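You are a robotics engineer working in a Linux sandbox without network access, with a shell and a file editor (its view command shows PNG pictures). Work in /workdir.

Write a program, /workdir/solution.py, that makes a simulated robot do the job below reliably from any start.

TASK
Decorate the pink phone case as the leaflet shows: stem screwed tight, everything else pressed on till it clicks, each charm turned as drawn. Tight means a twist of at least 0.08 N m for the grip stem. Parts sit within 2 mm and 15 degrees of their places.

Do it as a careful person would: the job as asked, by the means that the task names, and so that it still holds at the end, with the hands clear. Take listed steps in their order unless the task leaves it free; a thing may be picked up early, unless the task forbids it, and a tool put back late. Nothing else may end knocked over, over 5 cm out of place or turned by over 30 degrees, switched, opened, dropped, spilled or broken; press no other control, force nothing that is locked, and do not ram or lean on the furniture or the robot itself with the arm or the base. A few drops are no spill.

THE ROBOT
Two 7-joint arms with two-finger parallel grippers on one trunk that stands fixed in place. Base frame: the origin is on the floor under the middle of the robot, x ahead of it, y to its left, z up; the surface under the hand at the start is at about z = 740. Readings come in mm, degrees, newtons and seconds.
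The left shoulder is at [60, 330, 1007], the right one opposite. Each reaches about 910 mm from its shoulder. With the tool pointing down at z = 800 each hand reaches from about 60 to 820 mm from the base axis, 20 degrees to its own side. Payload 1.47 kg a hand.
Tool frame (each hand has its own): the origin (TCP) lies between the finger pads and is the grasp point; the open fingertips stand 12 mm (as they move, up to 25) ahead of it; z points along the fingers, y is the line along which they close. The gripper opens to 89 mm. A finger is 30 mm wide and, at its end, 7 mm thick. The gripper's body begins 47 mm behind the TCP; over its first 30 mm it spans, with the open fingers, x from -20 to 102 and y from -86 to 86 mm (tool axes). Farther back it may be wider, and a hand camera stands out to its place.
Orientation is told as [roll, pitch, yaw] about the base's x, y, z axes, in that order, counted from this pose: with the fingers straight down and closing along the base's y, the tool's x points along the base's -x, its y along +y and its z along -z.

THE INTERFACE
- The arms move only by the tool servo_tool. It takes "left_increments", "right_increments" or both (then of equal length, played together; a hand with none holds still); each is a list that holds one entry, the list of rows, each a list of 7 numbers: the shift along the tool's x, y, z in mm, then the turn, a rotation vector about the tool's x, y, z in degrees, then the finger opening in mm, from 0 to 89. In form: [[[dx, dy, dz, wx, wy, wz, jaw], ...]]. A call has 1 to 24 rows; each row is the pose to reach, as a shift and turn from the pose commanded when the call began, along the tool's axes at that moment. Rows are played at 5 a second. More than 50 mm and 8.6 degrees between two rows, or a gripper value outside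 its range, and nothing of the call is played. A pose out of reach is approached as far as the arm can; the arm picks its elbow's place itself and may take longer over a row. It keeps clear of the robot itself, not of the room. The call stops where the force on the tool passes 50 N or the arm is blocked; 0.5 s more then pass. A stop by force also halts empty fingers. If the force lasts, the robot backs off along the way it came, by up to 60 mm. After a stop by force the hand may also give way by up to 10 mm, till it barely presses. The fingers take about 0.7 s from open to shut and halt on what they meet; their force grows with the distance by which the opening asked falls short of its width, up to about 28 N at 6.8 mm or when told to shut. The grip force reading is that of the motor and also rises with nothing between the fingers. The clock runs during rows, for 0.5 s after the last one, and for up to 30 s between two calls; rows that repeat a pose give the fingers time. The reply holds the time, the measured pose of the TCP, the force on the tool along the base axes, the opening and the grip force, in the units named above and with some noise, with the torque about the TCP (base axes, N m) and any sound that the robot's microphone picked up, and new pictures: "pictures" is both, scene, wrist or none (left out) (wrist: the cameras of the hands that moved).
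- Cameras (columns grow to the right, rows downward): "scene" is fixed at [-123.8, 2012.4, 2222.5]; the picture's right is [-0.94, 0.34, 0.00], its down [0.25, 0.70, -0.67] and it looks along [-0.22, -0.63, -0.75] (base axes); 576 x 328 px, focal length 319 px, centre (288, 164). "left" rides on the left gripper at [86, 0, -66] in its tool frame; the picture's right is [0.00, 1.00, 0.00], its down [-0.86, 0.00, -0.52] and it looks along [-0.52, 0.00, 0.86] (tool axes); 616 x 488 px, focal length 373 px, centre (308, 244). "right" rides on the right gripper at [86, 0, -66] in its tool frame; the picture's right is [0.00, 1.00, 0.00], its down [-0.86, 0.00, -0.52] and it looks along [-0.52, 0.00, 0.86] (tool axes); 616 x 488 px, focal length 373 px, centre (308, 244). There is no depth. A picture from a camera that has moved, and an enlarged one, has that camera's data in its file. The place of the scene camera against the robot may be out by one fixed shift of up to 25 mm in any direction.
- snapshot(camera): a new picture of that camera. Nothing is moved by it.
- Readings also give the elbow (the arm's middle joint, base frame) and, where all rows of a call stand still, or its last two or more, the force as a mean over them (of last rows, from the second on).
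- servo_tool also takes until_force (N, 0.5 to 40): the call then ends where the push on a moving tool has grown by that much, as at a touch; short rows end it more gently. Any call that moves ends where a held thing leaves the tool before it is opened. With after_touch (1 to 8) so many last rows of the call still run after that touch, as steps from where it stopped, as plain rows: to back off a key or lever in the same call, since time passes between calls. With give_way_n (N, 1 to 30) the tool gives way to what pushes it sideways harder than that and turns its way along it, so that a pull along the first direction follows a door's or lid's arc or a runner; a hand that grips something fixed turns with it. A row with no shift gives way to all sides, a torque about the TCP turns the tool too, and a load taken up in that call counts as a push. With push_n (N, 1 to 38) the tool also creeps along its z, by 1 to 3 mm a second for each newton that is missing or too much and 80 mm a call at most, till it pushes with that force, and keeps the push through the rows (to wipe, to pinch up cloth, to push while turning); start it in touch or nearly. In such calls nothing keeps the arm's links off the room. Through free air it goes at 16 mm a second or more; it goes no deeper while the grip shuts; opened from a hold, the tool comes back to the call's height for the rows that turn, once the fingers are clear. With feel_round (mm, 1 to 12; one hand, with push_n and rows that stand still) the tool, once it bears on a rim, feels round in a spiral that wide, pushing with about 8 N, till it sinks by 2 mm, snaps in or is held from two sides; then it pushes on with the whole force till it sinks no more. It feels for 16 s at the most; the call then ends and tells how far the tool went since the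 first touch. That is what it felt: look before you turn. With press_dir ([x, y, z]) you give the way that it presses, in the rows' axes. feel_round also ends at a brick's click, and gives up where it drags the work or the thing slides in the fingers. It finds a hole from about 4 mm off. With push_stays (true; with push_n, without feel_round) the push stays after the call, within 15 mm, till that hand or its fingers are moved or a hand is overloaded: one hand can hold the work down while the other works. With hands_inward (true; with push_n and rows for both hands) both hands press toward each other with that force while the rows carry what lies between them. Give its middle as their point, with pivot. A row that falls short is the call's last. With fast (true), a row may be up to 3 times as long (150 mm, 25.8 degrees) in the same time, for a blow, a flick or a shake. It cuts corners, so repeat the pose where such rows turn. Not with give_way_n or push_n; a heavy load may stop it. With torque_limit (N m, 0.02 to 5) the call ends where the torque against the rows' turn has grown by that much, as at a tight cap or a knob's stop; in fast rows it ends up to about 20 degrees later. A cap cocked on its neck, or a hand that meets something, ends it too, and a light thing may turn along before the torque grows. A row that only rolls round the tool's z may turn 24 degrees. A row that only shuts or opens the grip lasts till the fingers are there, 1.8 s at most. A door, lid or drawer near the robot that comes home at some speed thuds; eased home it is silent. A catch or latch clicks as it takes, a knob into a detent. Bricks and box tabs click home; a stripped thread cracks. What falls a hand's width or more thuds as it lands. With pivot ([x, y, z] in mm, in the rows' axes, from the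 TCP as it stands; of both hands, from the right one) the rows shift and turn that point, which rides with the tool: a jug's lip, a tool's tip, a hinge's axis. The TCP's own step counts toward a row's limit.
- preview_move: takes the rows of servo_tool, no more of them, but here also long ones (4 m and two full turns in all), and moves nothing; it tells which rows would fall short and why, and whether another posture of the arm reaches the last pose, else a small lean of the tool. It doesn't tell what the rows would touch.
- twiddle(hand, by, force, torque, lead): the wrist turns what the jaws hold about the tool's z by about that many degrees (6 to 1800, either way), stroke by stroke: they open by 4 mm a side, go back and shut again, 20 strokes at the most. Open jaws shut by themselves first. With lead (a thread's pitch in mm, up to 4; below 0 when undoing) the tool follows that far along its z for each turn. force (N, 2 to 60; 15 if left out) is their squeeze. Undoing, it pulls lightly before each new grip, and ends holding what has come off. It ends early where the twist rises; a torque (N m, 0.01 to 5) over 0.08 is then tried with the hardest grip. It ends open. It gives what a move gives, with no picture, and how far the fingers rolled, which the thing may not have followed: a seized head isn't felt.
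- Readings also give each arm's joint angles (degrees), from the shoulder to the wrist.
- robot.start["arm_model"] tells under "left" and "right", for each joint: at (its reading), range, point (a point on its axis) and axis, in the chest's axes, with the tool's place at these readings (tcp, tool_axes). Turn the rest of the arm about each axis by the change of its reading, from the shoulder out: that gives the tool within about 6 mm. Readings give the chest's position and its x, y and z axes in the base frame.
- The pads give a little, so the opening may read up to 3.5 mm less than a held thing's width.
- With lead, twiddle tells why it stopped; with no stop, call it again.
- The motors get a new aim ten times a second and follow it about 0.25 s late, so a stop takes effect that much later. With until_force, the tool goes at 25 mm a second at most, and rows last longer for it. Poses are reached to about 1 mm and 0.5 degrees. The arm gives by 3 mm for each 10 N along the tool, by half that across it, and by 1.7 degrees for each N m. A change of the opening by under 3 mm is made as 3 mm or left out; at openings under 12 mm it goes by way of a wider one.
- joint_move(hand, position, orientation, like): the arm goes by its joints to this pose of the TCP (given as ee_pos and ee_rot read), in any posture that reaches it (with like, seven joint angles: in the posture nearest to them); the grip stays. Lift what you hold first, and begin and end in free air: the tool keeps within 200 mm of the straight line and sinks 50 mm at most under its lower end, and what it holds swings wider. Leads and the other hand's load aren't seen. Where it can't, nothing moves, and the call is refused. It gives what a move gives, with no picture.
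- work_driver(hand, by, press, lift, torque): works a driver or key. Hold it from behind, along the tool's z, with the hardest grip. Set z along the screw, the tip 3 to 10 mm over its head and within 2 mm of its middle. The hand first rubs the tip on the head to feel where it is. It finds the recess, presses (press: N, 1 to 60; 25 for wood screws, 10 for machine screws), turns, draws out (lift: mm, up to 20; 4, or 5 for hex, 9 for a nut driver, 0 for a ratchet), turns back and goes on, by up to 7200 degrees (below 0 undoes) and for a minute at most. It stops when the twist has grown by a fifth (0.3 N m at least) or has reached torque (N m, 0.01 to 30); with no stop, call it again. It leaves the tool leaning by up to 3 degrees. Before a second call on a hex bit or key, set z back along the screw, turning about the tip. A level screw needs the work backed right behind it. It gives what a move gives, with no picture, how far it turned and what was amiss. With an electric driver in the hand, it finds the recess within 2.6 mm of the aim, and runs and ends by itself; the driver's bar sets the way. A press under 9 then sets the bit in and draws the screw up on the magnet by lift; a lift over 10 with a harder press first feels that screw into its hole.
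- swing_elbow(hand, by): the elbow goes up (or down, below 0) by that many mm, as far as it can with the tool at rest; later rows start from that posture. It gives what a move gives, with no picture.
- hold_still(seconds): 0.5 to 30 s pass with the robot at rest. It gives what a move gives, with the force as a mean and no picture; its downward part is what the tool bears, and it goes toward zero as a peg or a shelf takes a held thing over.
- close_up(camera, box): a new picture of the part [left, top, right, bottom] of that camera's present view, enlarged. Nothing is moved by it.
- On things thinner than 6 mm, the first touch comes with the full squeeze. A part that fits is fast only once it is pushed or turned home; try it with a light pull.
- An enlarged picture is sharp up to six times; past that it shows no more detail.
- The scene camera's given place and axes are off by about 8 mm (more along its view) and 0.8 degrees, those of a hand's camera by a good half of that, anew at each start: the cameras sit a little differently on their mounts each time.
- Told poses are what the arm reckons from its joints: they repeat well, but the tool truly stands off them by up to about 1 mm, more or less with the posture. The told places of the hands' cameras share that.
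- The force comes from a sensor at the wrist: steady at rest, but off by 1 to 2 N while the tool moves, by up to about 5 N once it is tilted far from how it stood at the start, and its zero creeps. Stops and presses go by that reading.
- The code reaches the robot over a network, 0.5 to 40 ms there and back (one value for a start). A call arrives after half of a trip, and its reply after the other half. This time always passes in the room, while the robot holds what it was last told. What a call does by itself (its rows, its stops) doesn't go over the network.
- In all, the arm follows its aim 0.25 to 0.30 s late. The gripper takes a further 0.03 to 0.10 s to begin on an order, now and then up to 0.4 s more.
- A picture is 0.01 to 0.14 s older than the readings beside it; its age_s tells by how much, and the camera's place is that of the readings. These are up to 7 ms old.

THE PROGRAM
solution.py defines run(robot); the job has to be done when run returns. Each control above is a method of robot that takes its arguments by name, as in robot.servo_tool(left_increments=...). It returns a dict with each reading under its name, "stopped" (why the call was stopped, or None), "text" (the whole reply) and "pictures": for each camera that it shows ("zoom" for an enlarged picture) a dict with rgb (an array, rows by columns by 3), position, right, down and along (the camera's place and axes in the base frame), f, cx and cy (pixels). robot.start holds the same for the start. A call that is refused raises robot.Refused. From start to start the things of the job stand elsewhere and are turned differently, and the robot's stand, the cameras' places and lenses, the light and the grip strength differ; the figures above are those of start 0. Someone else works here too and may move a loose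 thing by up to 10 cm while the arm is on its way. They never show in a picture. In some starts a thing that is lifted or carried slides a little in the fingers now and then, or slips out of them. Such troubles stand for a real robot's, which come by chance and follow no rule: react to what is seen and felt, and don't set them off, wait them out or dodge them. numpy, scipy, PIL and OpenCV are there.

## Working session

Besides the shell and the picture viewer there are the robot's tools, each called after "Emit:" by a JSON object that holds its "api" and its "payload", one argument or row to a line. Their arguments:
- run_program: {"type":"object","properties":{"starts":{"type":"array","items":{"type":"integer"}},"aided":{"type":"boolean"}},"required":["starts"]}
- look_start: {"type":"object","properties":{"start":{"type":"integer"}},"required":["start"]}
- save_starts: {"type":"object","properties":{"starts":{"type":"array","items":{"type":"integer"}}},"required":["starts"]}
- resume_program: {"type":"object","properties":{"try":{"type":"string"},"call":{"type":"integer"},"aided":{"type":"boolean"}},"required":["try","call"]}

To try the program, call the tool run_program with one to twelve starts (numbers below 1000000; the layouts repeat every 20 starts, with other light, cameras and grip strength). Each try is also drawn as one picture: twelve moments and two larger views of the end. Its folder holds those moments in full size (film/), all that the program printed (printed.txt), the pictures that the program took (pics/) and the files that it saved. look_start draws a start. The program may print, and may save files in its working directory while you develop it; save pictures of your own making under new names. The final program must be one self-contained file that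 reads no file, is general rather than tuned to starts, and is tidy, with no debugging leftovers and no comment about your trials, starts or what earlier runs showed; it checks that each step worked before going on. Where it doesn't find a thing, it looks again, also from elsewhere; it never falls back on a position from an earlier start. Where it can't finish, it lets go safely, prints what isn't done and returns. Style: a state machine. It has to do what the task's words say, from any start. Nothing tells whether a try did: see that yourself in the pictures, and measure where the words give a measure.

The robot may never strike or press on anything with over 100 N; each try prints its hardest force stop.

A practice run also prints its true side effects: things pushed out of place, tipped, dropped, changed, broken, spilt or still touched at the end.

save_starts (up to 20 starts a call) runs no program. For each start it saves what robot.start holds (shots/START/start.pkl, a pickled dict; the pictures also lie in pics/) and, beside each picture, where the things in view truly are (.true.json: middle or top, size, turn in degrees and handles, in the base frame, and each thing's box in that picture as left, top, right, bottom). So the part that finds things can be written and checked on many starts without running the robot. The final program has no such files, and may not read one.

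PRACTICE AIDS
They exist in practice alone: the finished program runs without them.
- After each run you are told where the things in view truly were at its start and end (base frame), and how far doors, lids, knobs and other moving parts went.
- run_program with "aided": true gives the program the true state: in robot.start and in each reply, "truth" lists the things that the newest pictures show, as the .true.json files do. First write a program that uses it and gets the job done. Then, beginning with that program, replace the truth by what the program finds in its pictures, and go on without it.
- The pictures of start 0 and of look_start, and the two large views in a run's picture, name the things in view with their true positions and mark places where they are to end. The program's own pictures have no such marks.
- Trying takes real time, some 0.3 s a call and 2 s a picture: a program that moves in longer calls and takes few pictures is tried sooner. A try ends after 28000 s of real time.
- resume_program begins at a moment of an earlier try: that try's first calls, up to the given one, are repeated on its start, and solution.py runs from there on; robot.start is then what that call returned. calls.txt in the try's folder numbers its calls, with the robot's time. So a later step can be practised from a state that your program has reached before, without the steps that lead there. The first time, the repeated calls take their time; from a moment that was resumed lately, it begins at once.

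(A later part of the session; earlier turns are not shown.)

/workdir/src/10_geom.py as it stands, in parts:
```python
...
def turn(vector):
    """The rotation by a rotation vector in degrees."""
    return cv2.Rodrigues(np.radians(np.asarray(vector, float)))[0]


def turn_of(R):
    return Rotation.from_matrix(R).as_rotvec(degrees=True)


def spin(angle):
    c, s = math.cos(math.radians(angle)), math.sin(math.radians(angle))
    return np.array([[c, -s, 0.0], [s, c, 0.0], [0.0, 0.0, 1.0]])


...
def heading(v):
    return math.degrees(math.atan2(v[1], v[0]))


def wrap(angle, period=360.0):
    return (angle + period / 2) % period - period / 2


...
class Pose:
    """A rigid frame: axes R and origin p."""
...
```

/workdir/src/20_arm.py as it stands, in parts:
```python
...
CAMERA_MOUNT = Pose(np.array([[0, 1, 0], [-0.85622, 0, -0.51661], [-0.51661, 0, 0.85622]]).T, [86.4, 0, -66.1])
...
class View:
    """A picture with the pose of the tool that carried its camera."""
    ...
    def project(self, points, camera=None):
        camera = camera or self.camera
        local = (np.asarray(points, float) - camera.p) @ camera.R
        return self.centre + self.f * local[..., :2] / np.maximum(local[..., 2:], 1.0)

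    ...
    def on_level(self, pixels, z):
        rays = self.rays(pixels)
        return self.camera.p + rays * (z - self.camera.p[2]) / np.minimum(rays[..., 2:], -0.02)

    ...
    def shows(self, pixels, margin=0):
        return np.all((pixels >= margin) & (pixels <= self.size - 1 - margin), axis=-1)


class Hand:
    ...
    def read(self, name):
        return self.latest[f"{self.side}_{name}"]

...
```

View /workdir/tmp/a.png

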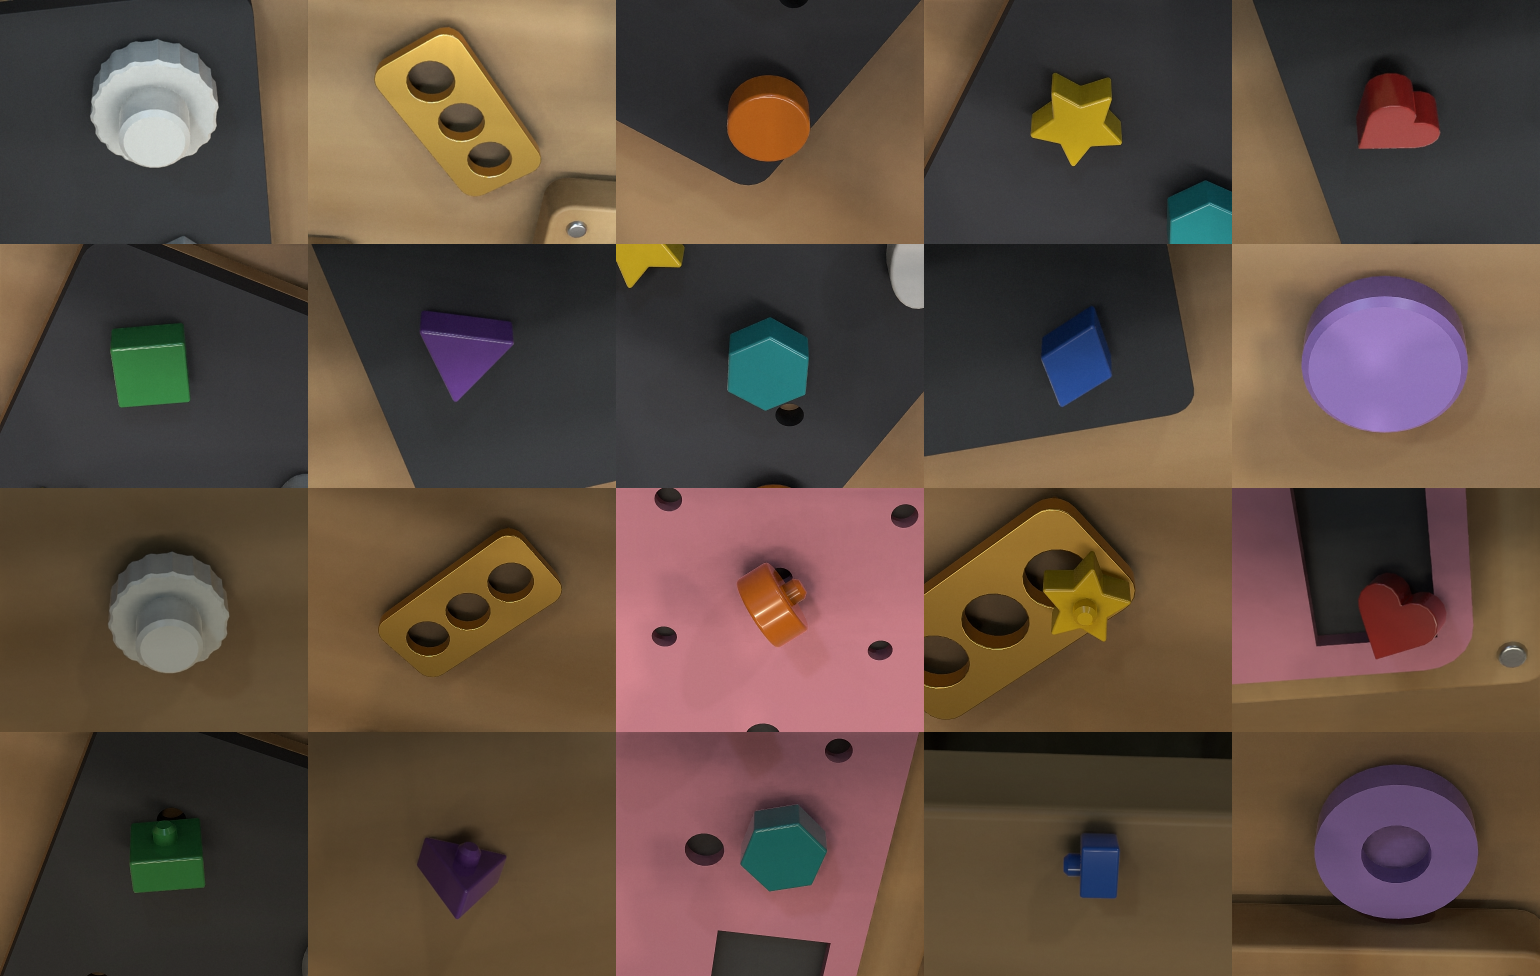

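```bash
cd /workdir && cat > src/30_case.py <<'E'


# ---------------------------------------------------------------- the case

TABLE_HEIGHT = 740.0
CASE_ABOVE_TABLE = 28.5
CASE_SIZE = np.array([81.0, 169.0])
CASE_PINK = np.array([200.0, 124.0, 148.0])
WINDOW = np.array([-19.4, 46.4, 0.0])
HOLES = {"star": (21, 65), "round": (21, 33), "stem": (0, -5), "triangle": (-25, -34),
         "square": (25, -34), "heart": (0, -52), "diamond": (-25, -70), "hexagon": (25, -70)}


def pink_pixels(view):
    red, green, blue = np.moveaxis(cv2.GaussianBlur(view.rgb, (0, 0), 0.8) + 1.0, -1, 0)
    return (red > 1.22 * green) & (red < 2.0 * green) & (blue > 0.93 * green) & (red > 1.08 * blue) & (red > 45)


def outlines(mask):
    contours = cv2.findContours(mask.astype(np.uint8), cv2.RETR_EXTERNAL, cv2.CHAIN_APPROX_NONE)[0]
    return sorted((contour[:, 0] for contour in contours), key=cv2.contourArea, reverse=True)


def spot_case(view):
    """The rough pose of the case's face, if the whole of it is in view."""
    level = TABLE_HEIGHT + CASE_ABOVE_TABLE
    pink = pink_pixels(view)
    for outline in outlines(pink)[:4]:
        box = cv2.boxPoints(cv2.minAreaRect(view.on_level(outline, level)[:, :2].astype(np.float32)))
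        short, long = sorted((box[1] - box[0], box[2] - box[1]), key=np.linalg.norm)
        if np.abs([np.linalg.norm(short), np.linalg.norm(long)] - CASE_SIZE - 4).max() > 14:
            continue
        for yaw in (heading(long) - 90, heading(long) + 90):
            case = Pose(spin(yaw), [*box.mean(0), level])
            probes = view.project(case([WINDOW, -WINDOW * [1, 0.4, 1]])).round().astype(int)
            if view.shows(probes).all() and list(pink[probes[:, 1], probes[:, 0]]) == [False, True]:
                return case
    return None


def spot_hole(view, point, slack, diameter=6.0):
    """The pixel at the middle of the dark hole near this point of the case, or None."""
    scale = view.scale(point)
    reach = int((slack + diameter) * scale)
    corner = np.maximum(view.project(point).round().astype(int) - reach, 0)
    patch = view.rgb[corner[1]:corner[1] + 2 * reach, corner[0]:corner[0] + 2 * reach, 0].astype(np.float32)
    if min(patch.shape) < 8 or not view.shows(view.project(point)):
        return None
    width = int(1.6 * diameter * scale) | 1
    face = cv2.morphologyEx(cv2.GaussianBlur(patch, (0, 0), 0.3 * scale), cv2.MORPH_CLOSE, np.ones((width, width)))
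    shade = patch / (face + 1)
    best = None
    for outline in outlines(cv2.GaussianBlur(shade, (0, 0), 0.15 * scale) < 0.66):
        if len(outline) < 10 or outline.min() == 0 or (outline.max(0) >= np.array(patch.shape[::-1]) - 1).any():
            continue
        inside = cv2.fillConvexPoly(np.zeros(patch.shape, np.uint8), cv2.convexHull(outline), 1)
        rim = view.on_level(outline + corner, point[2])[:, :2]
        radii = np.linalg.norm(rim - rim.mean(0), axis=1) + 0.5 / scale
        if abs(2 * radii.mean() / diameter - 1) > 0.22 or radii.std() > 0.12 * radii.mean():
            continue
        dark = np.percentile(shade[inside > 0], 75)
        weight = np.clip((0.92 - shade) / max(0.92 - dark, 0.2), 0, 1) * cv2.dilate(inside, np.ones((5, 5)))
        rows, columns = np.indices(patch.shape)
        pixel = corner + np.array([(columns * weight).sum(), (rows * weight).sum()]) / weight.sum()
        miss = np.linalg.norm(view.on_level(pixel, point[2]) - point)
        if miss < slack and (best is None or miss < best[0]):
            best = miss, pixel
    return best and best[1]


def spot_holes(view, case, slack, names=HOLES):
    """Pairs of a hole's place on the case and its pixel."""
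    found = [(np.array([*HOLES[name], 0.0]), 8.6 if name == "stem" else 6.0) for name in names]
    found = [(place, spot_hole(view, case(place), slack, diameter)) for place, diameter in found]
    return [(place, pixel) for place, pixel in found if pixel is not None]


def calibrate(sightings, case):
    """Fits the camera's mount and the case's pose to (view, holes) pairs; also gives the error in pixels."""
    def unpack(x):
        return CAMERA_MOUNT @ Pose(turn(x[:3]), x[3:6]), Pose(spin(x[6]) @ case.R, case.p + x[7:10])

    def errors(x):
        mount, fitted = unpack(x)
        rows = []
        for (view, holes), shift in zip(sightings, x[10:].reshape(-1, 3)):
            places, pixels = map(np.array, zip(*holes))
            rows.append(view.project(fitted(places) + shift, view.tool @ mount) - pixels)
        return np.concatenate(rows).ravel()

    def residuals(x):
        priors = [x[:3] / 0.7, x[3:6] / 6.0, [(case.p[2] + x[9] - TABLE_HEIGHT - CASE_ABOVE_TABLE) / 1.0], x[10:] / 0.2]
        return np.concatenate([errors(x) / 0.25, *priors])

    x = least_squares(residuals, np.zeros(10 + 3 * len(sightings)), loss="soft_l1", f_scale=2.0).x
    return *unpack(x), float(np.median(np.abs(errors(x))))


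def white_balance(view, case):
    """The gains that bring the case's face to its nominal colour."""
    grid = np.mgrid[-30:31:4, -70:71:4, 0:1].reshape(3, -1).T
    pixels = view.project(case(grid)).round().astype(int)
    columns, rows = pixels[view.shows(pixels)].T
    return CASE_PINK / np.median(view.rgb[rows, columns][pink_pixels(view)[rows, columns]], axis=0)
E
cat > dev/lib.py <<'E'
import pickle,glob,time,sys
for _f in sorted(glob.glob('/workdir/src/*.py')): exec(compile(open(_f).read(),_f,'exec'))
np.set_printoptions(suppress=True,linewidth=200,precision=2)
def V(d,mount=CAMERA_MOUNT): return View(d,Pose(d['R'],d['p']),mount)
def mont(ims,cols,w=308):
    ims=[cv2.resize(i,(w,int(w*488/616)),interpolation=cv2.INTER_AREA) for i in ims]
    while len(ims)%cols: ims.append(ims[0]*0)
    return np.vstack([np.hstack(ims[i:i+cols]) for i in range(0,len(ims),cols)])
def save(im,name='a'): cv2.imwrite(f'/workdir/tmp/{name}.png',np.ascontiguousarray(im[...,::-1]))
E
cat > tmp/t1.py <<'E'
exec(open('dev/lib.py').read())
CAL={}
for f in sorted(glob.glob('runs/01[45]*/data.pkl')):
    D=pickle.load(open(f,'rb'))
    cs=[spot_case(V(d)) for d in D['survey']+D.get('survey2',[])]
    C=D['survey'][0]['truth'].get('charm case',D['truth']['charm case'])['centre']
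    print(f[5:17],C,[None if c is None else (*(c.p[:2]-C[:2]).round(0).tolist(),round(heading(c.R[:,0]))) for c in cs])
    case0=[c for c in cs if c][0]
    for side in ('left','right'):
        t=time.time()
        vs=[V(d) for d in D['cal'] if d['side']==side]
        S=[]
        for v in vs:
            c=spot_case(v) or case0
            S.append((v,spot_holes(v,c,11)))
        n=[len(h) for v,h in S]; S=[s for s in S if len(s[1])>=4]
        m,c,e=calibrate(S,case0)
        print('   ',side,n,'dt',m.p-CAMERA_MOUNT.p,'dr',turn_of(CAMERA_MOUNT.R.T@m.R),'case',c.p-[C[0],C[1],768.5],round(heading(c.R[:,0]),2),round(e,2),round(time.time()-t,1))
        CAL[f,side]=(m.R,m.p,c.R,c.p,np.median([white_balance(V(d,m),c) for d in D['cal'] if d['side']==side],0))
pickle.dump(CAL,open('tmp/cal.pkl','wb'))
E
python tmp/t1.py
```

```text
014_start18/ [638.0, -30.0, 762.0] [None, (-6.0, 5.0, -90), (0.0, 2.0, -90), (-6.0, 4.0, -90)]
    left [6, 8, 8, 8, 7, 7] dt [  2.55   0.85 -11.3 ] dr [ 0.24 -0.01  0.6 ] case [ 1.07 -0.35  0.72] -90.21 0.04 0.1
    right [8, 8, 8, 7, 8, 0] dt [-3.23 -3.58 -0.28] dr [ 0.09 -0.18  0.06] case [ 0.96 -0.18 -0.21] -89.9 0.04 0.1
014_start19/ [638.0, 70.0, 762.0] [(-5.0, 6.0, -90), None, (-4.0, 5.0, -90), (-7.0, -5.0, -90)]
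    left [8, 7, 8, 8, 8, 0] dt [-1.48 -5.38 -0.19] dr [-0.1  -0.05  0.21] case [ 0.4  -1.06 -0.05] -90.05 0.04 0.1
    right [8, 8, 8, 8, 8, 7] dt [-1.15  2.47  0.35] dr [-0.36 -0.08  0.24] case [ 1.05 -0.3   0.26] -90.05 0.04 0.1
014_start22/ [488.0, 70.0, 762.0] [(-4.0, -1.0, -90), (-5.0, -0.0, -90), (-4.0, -1.0, -90), (-4.0, 0.0, -90)]
    left [8, 7, 8, 8, 8, 6] dt [-4.43  0.35  3.73] dr [-0.03  0.08  0.02] case [ 1.02 -0.25  0.62] -90.0 0.03 0.1
    right [8, 8, 8, 8, 8, 4] dt [-7.56 -0.66  5.1 ] dr [-0.03  0.21 -0.28] case [ 1.19 -0.18  0.72] -90.04 0.03 0.1
014_start24/ [638.0, 120.0, 762.0] [(0.0, 3.0, -90), (11.0, 8.0, -89), (4.0, 0.0, -90), (10.0, 8.0, -89)]
    left [8, 8, 8, 8, 8, 7] dt [ 4.23  0.23 -9.77] dr [ 0.39 -0.04  0.47] case [ 1.7  -0.92  0.55] -89.95 0.06 0.1
    right [8, 8, 8, 8, 8, 7] dt [ 5.67 -3.58 -1.16] dr [ 0.52 -0.45  0.31] case [ 1.21 -0.09  0.81] -90.25 0.03 0.1
014_start29/ [588.0, -30.0, 762.0] [(-3.0, 3.0, -90), (7.0, 1.0, -89), (-1.0, 1.0, -90), (2.0, -2.0, -90)]
    left [8, 8, 8, 8, 8, 7] dt [ 4.91  1.73 -4.43] dr [-0.15 -0.08  0.09] case [ 0.94 -0.04  0.4 ] -90.05 0.03 0.1
    right [8, 8, 8, 8, 8, 7] dt [-3.31  5.89  8.55] dr [ 0.48 -0.33  0.17] case [ 1.09 -0.05  0.67] -90.07 0.03 0.1
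014_start3/d [438.0, 120.0, 762.0] [(4.0, 5.0, -90), (-3.0, -11.0, -90), None, None]
    left [8, 8, 8, 8, 8, 7] dt [ 4.33 -1.85  2.64] dr [-0.01 -0.3  -0.45] case [1.2  0.05 0.46] -89.9 0.03 0.1
    right [8, 8, 8, 8, 8, 7] dt [ 2.25  0.37 -7.86] dr [-0.1   0.03 -0.3 ] case [0.9  0.44 1.33] -89.84 0.05 0.1
014_start36/ [588.0, 20.0, 762.0] [(-6.0, -4.0, -90), (-1.0, 2.0, -89), (-4.0, -5.0, -90), (-3.0, 3.0, -90)]
    left [8, 8, 8, 8, 8, 0] dt [-1.32  6.15 -2.05] dr [-0.    0.04 -0.34] case [ 1.03 -0.42  0.63] -89.6 0.03 0.1
    right [8, 8, 8, 8, 8, 7] dt [-1.15 -2.08  4.93] dr [-0.19 -0.   -0.21] case [ 0.49 -0.18 -0.45] -89.97 0.06 0.1
014_start8/d [488.0, 20.0, 762.0] [(2.0, 2.0, -90), (-8.0, -6.0, -90), (1.0, 3.0, -90), (-3.0, -6.0, -90)]
    left [8, 8, 8, 8, 8, 7] dt [-0.28 -0.3   2.77] dr [ 0.36 -0.37 -0.33] case [1.1  0.14 0.94] -90.19 0.04 0.1
    right [8, 8, 8, 8, 8, 7] dt [ 1.81  4.27 -7.47] dr [-0.19 -0.5   0.31] case [ 1.88 -0.08  0.38] -89.91 0.05 0.1
015_start26/ [588.0, 20.0, 762.0] [(-8.0, 3.0, -90), (-1.0, 5.0, -90)]
    left [8, 7, 8, 8, 8, 0] dt [-5.99 -0.67  4.83] dr [-0.13 -0.33  0.16] case [0.41 0.3  0.29] -90.01 0.03 0.1
    right [8, 8, 8, 8, 8, 3] dt [ 7.13 -4.2  -8.56] dr [ 0.34 -0.46 -0.  ] case [ 0.77 -0.2   0.28] -89.9 0.04 0.1
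015_start30/ [538.0, 20.0, 762.0] [(-8.0, 2.0, -90), (-0.0, 0.0, -90)]
    left [8, 7, 8, 8, 8, 0] dt [-1.82 -2.68  0.45] dr [-0.28  0.13 -0.4 ] case [ 0.77 -0.19  0.35] -90.0 0.03 0.1
    right [7, 7, 7, 6, 7, 6] dt [ 4.18 -2.1   0.15] dr [-0.32 -0.11 -0.11] case [ 1.61 -0.5  -0.13] -89.97 0.04 0.1
015_start33/ [488.0, -30.0, 762.0] [(-3.0, 4.0, -90), (-4.0, -1.0, -90)]
    left [8, 7, 8, 8, 8, 7] dt [-1.5  -1.85  3.55] dr [ 0.02 -0.14 -0.43] case [0.76 0.2  0.22] -89.9 0.04 0.1
    right [8, 7, 8, 7, 8, 7] dt [-5.44 -2.49  3.8 ] dr [0.38 0.52 0.27] case [-0.38  0.51  0.49] -89.9 0.05 0.1
015_start34/ [538.0, 70.0, 762.0] [(-7.0, 7.0, -90), (-2.0, 3.0, -90)]
    left [8, 8, 8, 8, 8, 4] dt [ 6.93 -4.6  -8.39] dr [-0.19  0.14 -0.56] case [ 0.26 -0.33 -0.21] -90.02 0.03 0.1
    right [7, 7, 7, 0, 7, 3] dt [-0.16  0.02  6.11] dr [-0.06 -0.27  0.35] case [ 0.75 -0.61 -0.31] -90.13 0.04 0.1
015_start37/ [538.0, -30.0, 762.0] [(-0.0, 4.0, -90), (-9.0, 6.0, -90)]
    left [8, 8, 8, 8, 8, 7] dt [ 6.36 -3.14 -6.41] dr [-0.08  0.44  0.09] case [ 1.04 -0.22  0.25] -89.85 0.02 0.1
    right [8, 8, 8, 8, 8, 6] dt [-6.74 -3.14  3.96] dr [-0.2  -0.27  0.04] case [ 0.77 -0.21  0.62] -90.06 0.03 0.1
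015_start7/d [488.0, 70.0, 762.0] [(-5.0, -2.0, -90), (3.0, 4.0, -90)]
    left [8, 8, 8, 8, 8, 7] dt [ 0.33  3.34 -0.84] dr [-0.38 -0.06 -0.3 ] case [ 1.39 -0.28  0.34] -90.08 0.03 0.1
    right [8, 8, 8, 7, 8, 7] dt [-0.8  -1.33  1.76] dr [ 0.51 -0.22  0.17] case [0.77 0.14 0.67] -90.02 0.04 0.1
```

```bash
cd /workdir && sed -i 's/CASE_ABOVE_TABLE = 28.5/CASE_ABOVE_TABLE = 29.0/' src/30_case.py && python tmp/t1.py >/dev/null && cat > tmp/t2.py <<'E'
exec(open('dev/lib.py').read())
CAL=pickle.load(open('tmp/cal.pkl','rb'))
N=['grip stem','camera guard','round charm','star charm','heart charm','square charm','triangle charm','hexagon charm','diamond charm','grip disc']
f='runs/014_start22/data.pkl'; D=pickle.load(open(f,'rb')); ims=[]
for n in N:
    d=D[n][0]; t=d['truth'][n]; c=CAL[f,d['side']]; v=V(d,Pose(c[0],c[1]))
    S=36 if 'guard' in n else 18 if 'grip' in n else 12
    P=Pose(spin(t['yaw']),[t['centre'][0]+1,t['centre'][1],t['foot_top_z'][1]-(10 if 'stem' in n else 0)])
    g=np.linspace(-S,S,385); X,Y=np.meshgrid(g,-g); uv=v.project(P(np.dstack([X,Y,0*X]))).astype(np.float32)
    im=cv2.remap(v.rgb,uv[...,0],uv[...,1],1); im=np.clip(im*1.3,0,255).astype(np.uint8)
    for k in range(-S,S+1,2 if S<20 else 4):
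        for l in range(-S,S+1,2 if S<20 else 4): cv2.circle(im,(int(192+k*192/S),int(192+l*192/S)),1,(255,255,255) if k*l else (0,255,0),-1)
    ims.append(im); print(n,t)
save(np.vstack([np.hstack(ims[:5]),np.hstack(ims[5:])]))
E
python tmp/t2.py
```

```text
grip stem {'name': 'grip stem', 'centre': [448.0, -80.0, 759.0], 'size': [26.0, 26.0, 22.0], 'yaw': -90.0, 'tilt': 0, 'foot_top_z': [748.0, 770.0]}
camera guard {'name': 'camera guard', 'centre': [360.0, -24.0, 744.0], 'size': [31.0, 61.0, 9.0], 'yaw': 128.0, 'tilt': 0, 'foot_top_z': [740.0, 749.0]}
round charm {'name': 'round charm', 'centre': [547.0, 280.0, 758.0], 'size': [17.0, 17.0, 12.0], 'yaw': 122.0, 'tilt': 0, 'foot_top_z': [752.0, 764.0]}
star charm {'name': 'star charm', 'centre': [499.0, 220.0, 754.0], 'size': [20.0, 19.0, 12.0], 'yaw': -70.0, 'tilt': 0, 'foot_top_z': [748.0, 760.0]}
heart charm {'name': 'heart charm', 'centre': [473.0, -132.0, 757.0], 'size': [18.0, 17.0, 12.0], 'yaw': 25.0, 'tilt': 23, 'foot_top_z': [747.0, 767.0]}
square charm {'name': 'square charm', 'centre': [448.0, 220.0, 754.0], 'size': [15.0, 15.0, 12.0], 'yaw': -60.0, 'tilt': 0, 'foot_top_z': [748.0, 760.0]}
triangle charm {'name': 'triangle charm', 'centre': [525.0, -131.0, 754.0], 'size': [18.0, 16.0, 12.0], 'yaw': -115.0, 'tilt': 0, 'foot_top_z': [748.0, 760.0]}
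hexagon charm {'name': 'hexagon charm', 'centre': [509.0, 256.0, 758.0], 'size': [18.0, 16.0, 12.0], 'yaw': 88.0, 'tilt': 0, 'foot_top_z': [752.0, 764.0]}
diamond charm {'name': 'diamond charm', 'centre': [548.0, -80.0, 754.0], 'size': [15.0, 21.0, 12.0], 'yaw': -120.0, 'tilt': 0, 'foot_top_z': [748.0, 760.0]}
grip disc {'name': 'grip disc', 'centre': [322.0, 81.0, 745.0], 'size': [34.0, 34.0, 10.0], 'yaw': 176.0, 'tilt': 0, 'foot_top_z': [740.0, 749.0]}
```

View /workdir/tmp/a.png

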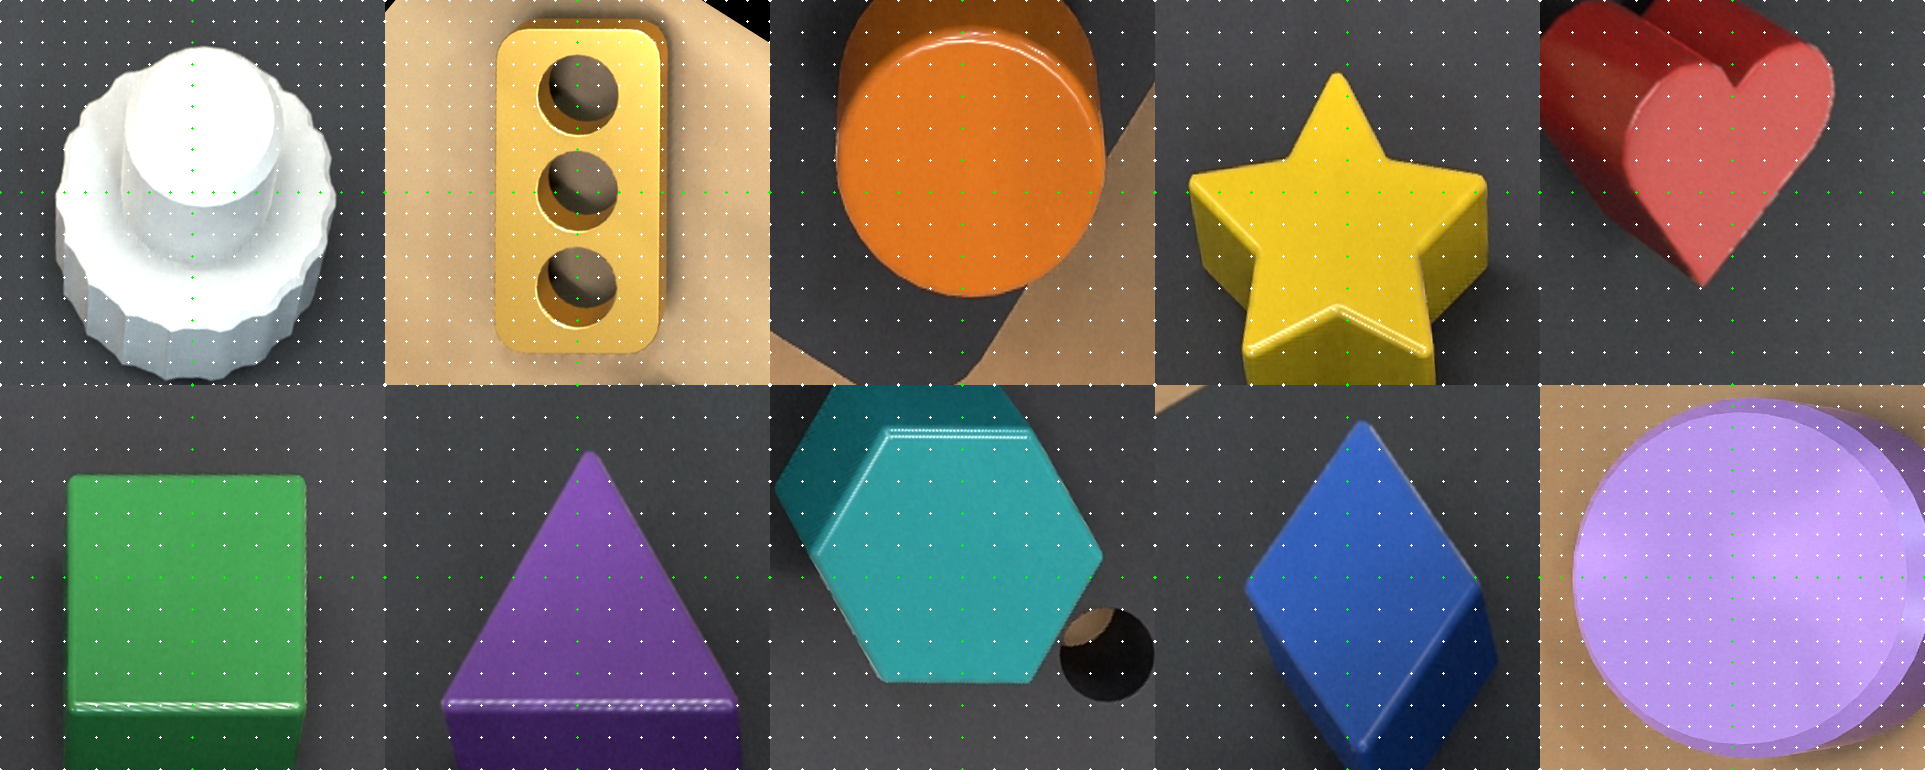

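```bash
cd /workdir && cat > tmp/t3.py <<'E'
exec(open('dev/lib.py').read())
CAL=pickle.load(open('tmp/cal.pkl','rb'))
ims=[]
for f in sorted(glob.glob('runs/01[45]*/data.pkl')):
  D=pickle.load(open(f,'rb'))
  for d in D.get('camera guard',[])[1:2]:
    g=CAL[f,d['side']][4]
    a=(cv2.GaussianBlur(d['rgb'].astype(np.float32),(0,0),1.5)*g+3).astype(np.float32)
    h=cv2.cvtColor(a/255,cv2.COLOR_RGB2HSV)
    w=np.median(h.reshape(-1,3),0); print(f,w,g)
    ims.append(d['rgb'])
    ims.append(cv2.applyColorMap(np.clip((wrap(h[...,0]-w[0]))*8+128,0,255).astype(np.uint8),cv2.COLORMAP_JET)[...,::-1])
    ims.append(cv2.applyColorMap(np.clip((h[...,1]-w[1])*400+128,0,255).astype(np.uint8),cv2.COLORMAP_JET)[...,::-1])
save(mont(ims,9,210))
E
python tmp/t3.py
```

```text
runs/014_start18/data.pkl [27.    0.4   0.77] [1.28 1.23 1.3 ]
runs/014_start19/data.pkl [27.06  0.41  0.78] [1.35 1.35 1.4 ]
runs/014_start22/data.pkl [28.52  0.43  0.9 ] [1.56 1.44 1.46]
runs/014_start24/data.pkl [26.07  0.41  0.73] [1.37 1.24 1.23]
runs/014_start29/data.pkl [26.43  0.44  0.68] [1.2  1.22 1.35]
runs/014_start3/data.pkl [27.77  0.43  0.81] [1.31 1.24 1.3 ]
runs/014_start36/data.pkl [26.93  0.41  0.8 ] [1.37 1.36 1.46]
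runs/014_start8/data.pkl [26.3   0.45  0.68] [1.1  1.11 1.22]
runs/015_start26/data.pkl [337.49   0.35   1.13] [1.69 1.57 1.69]
runs/015_start30/data.pkl [27.26  0.43  0.56] [1.31 1.29 1.45]
runs/015_start33/data.pkl [25.55  0.43  0.6 ] [1.23 1.14 1.19]
runs/015_start34/data.pkl [341.08   0.38   0.64] [1.2  1.18 1.26]
runs/015_start37/data.pkl [25.36  0.42  0.6 ] [1.12 1.06 1.15]
runs/015_start7/data.pkl [27.38  0.42  0.75] [1.35 1.22 1.18]
```

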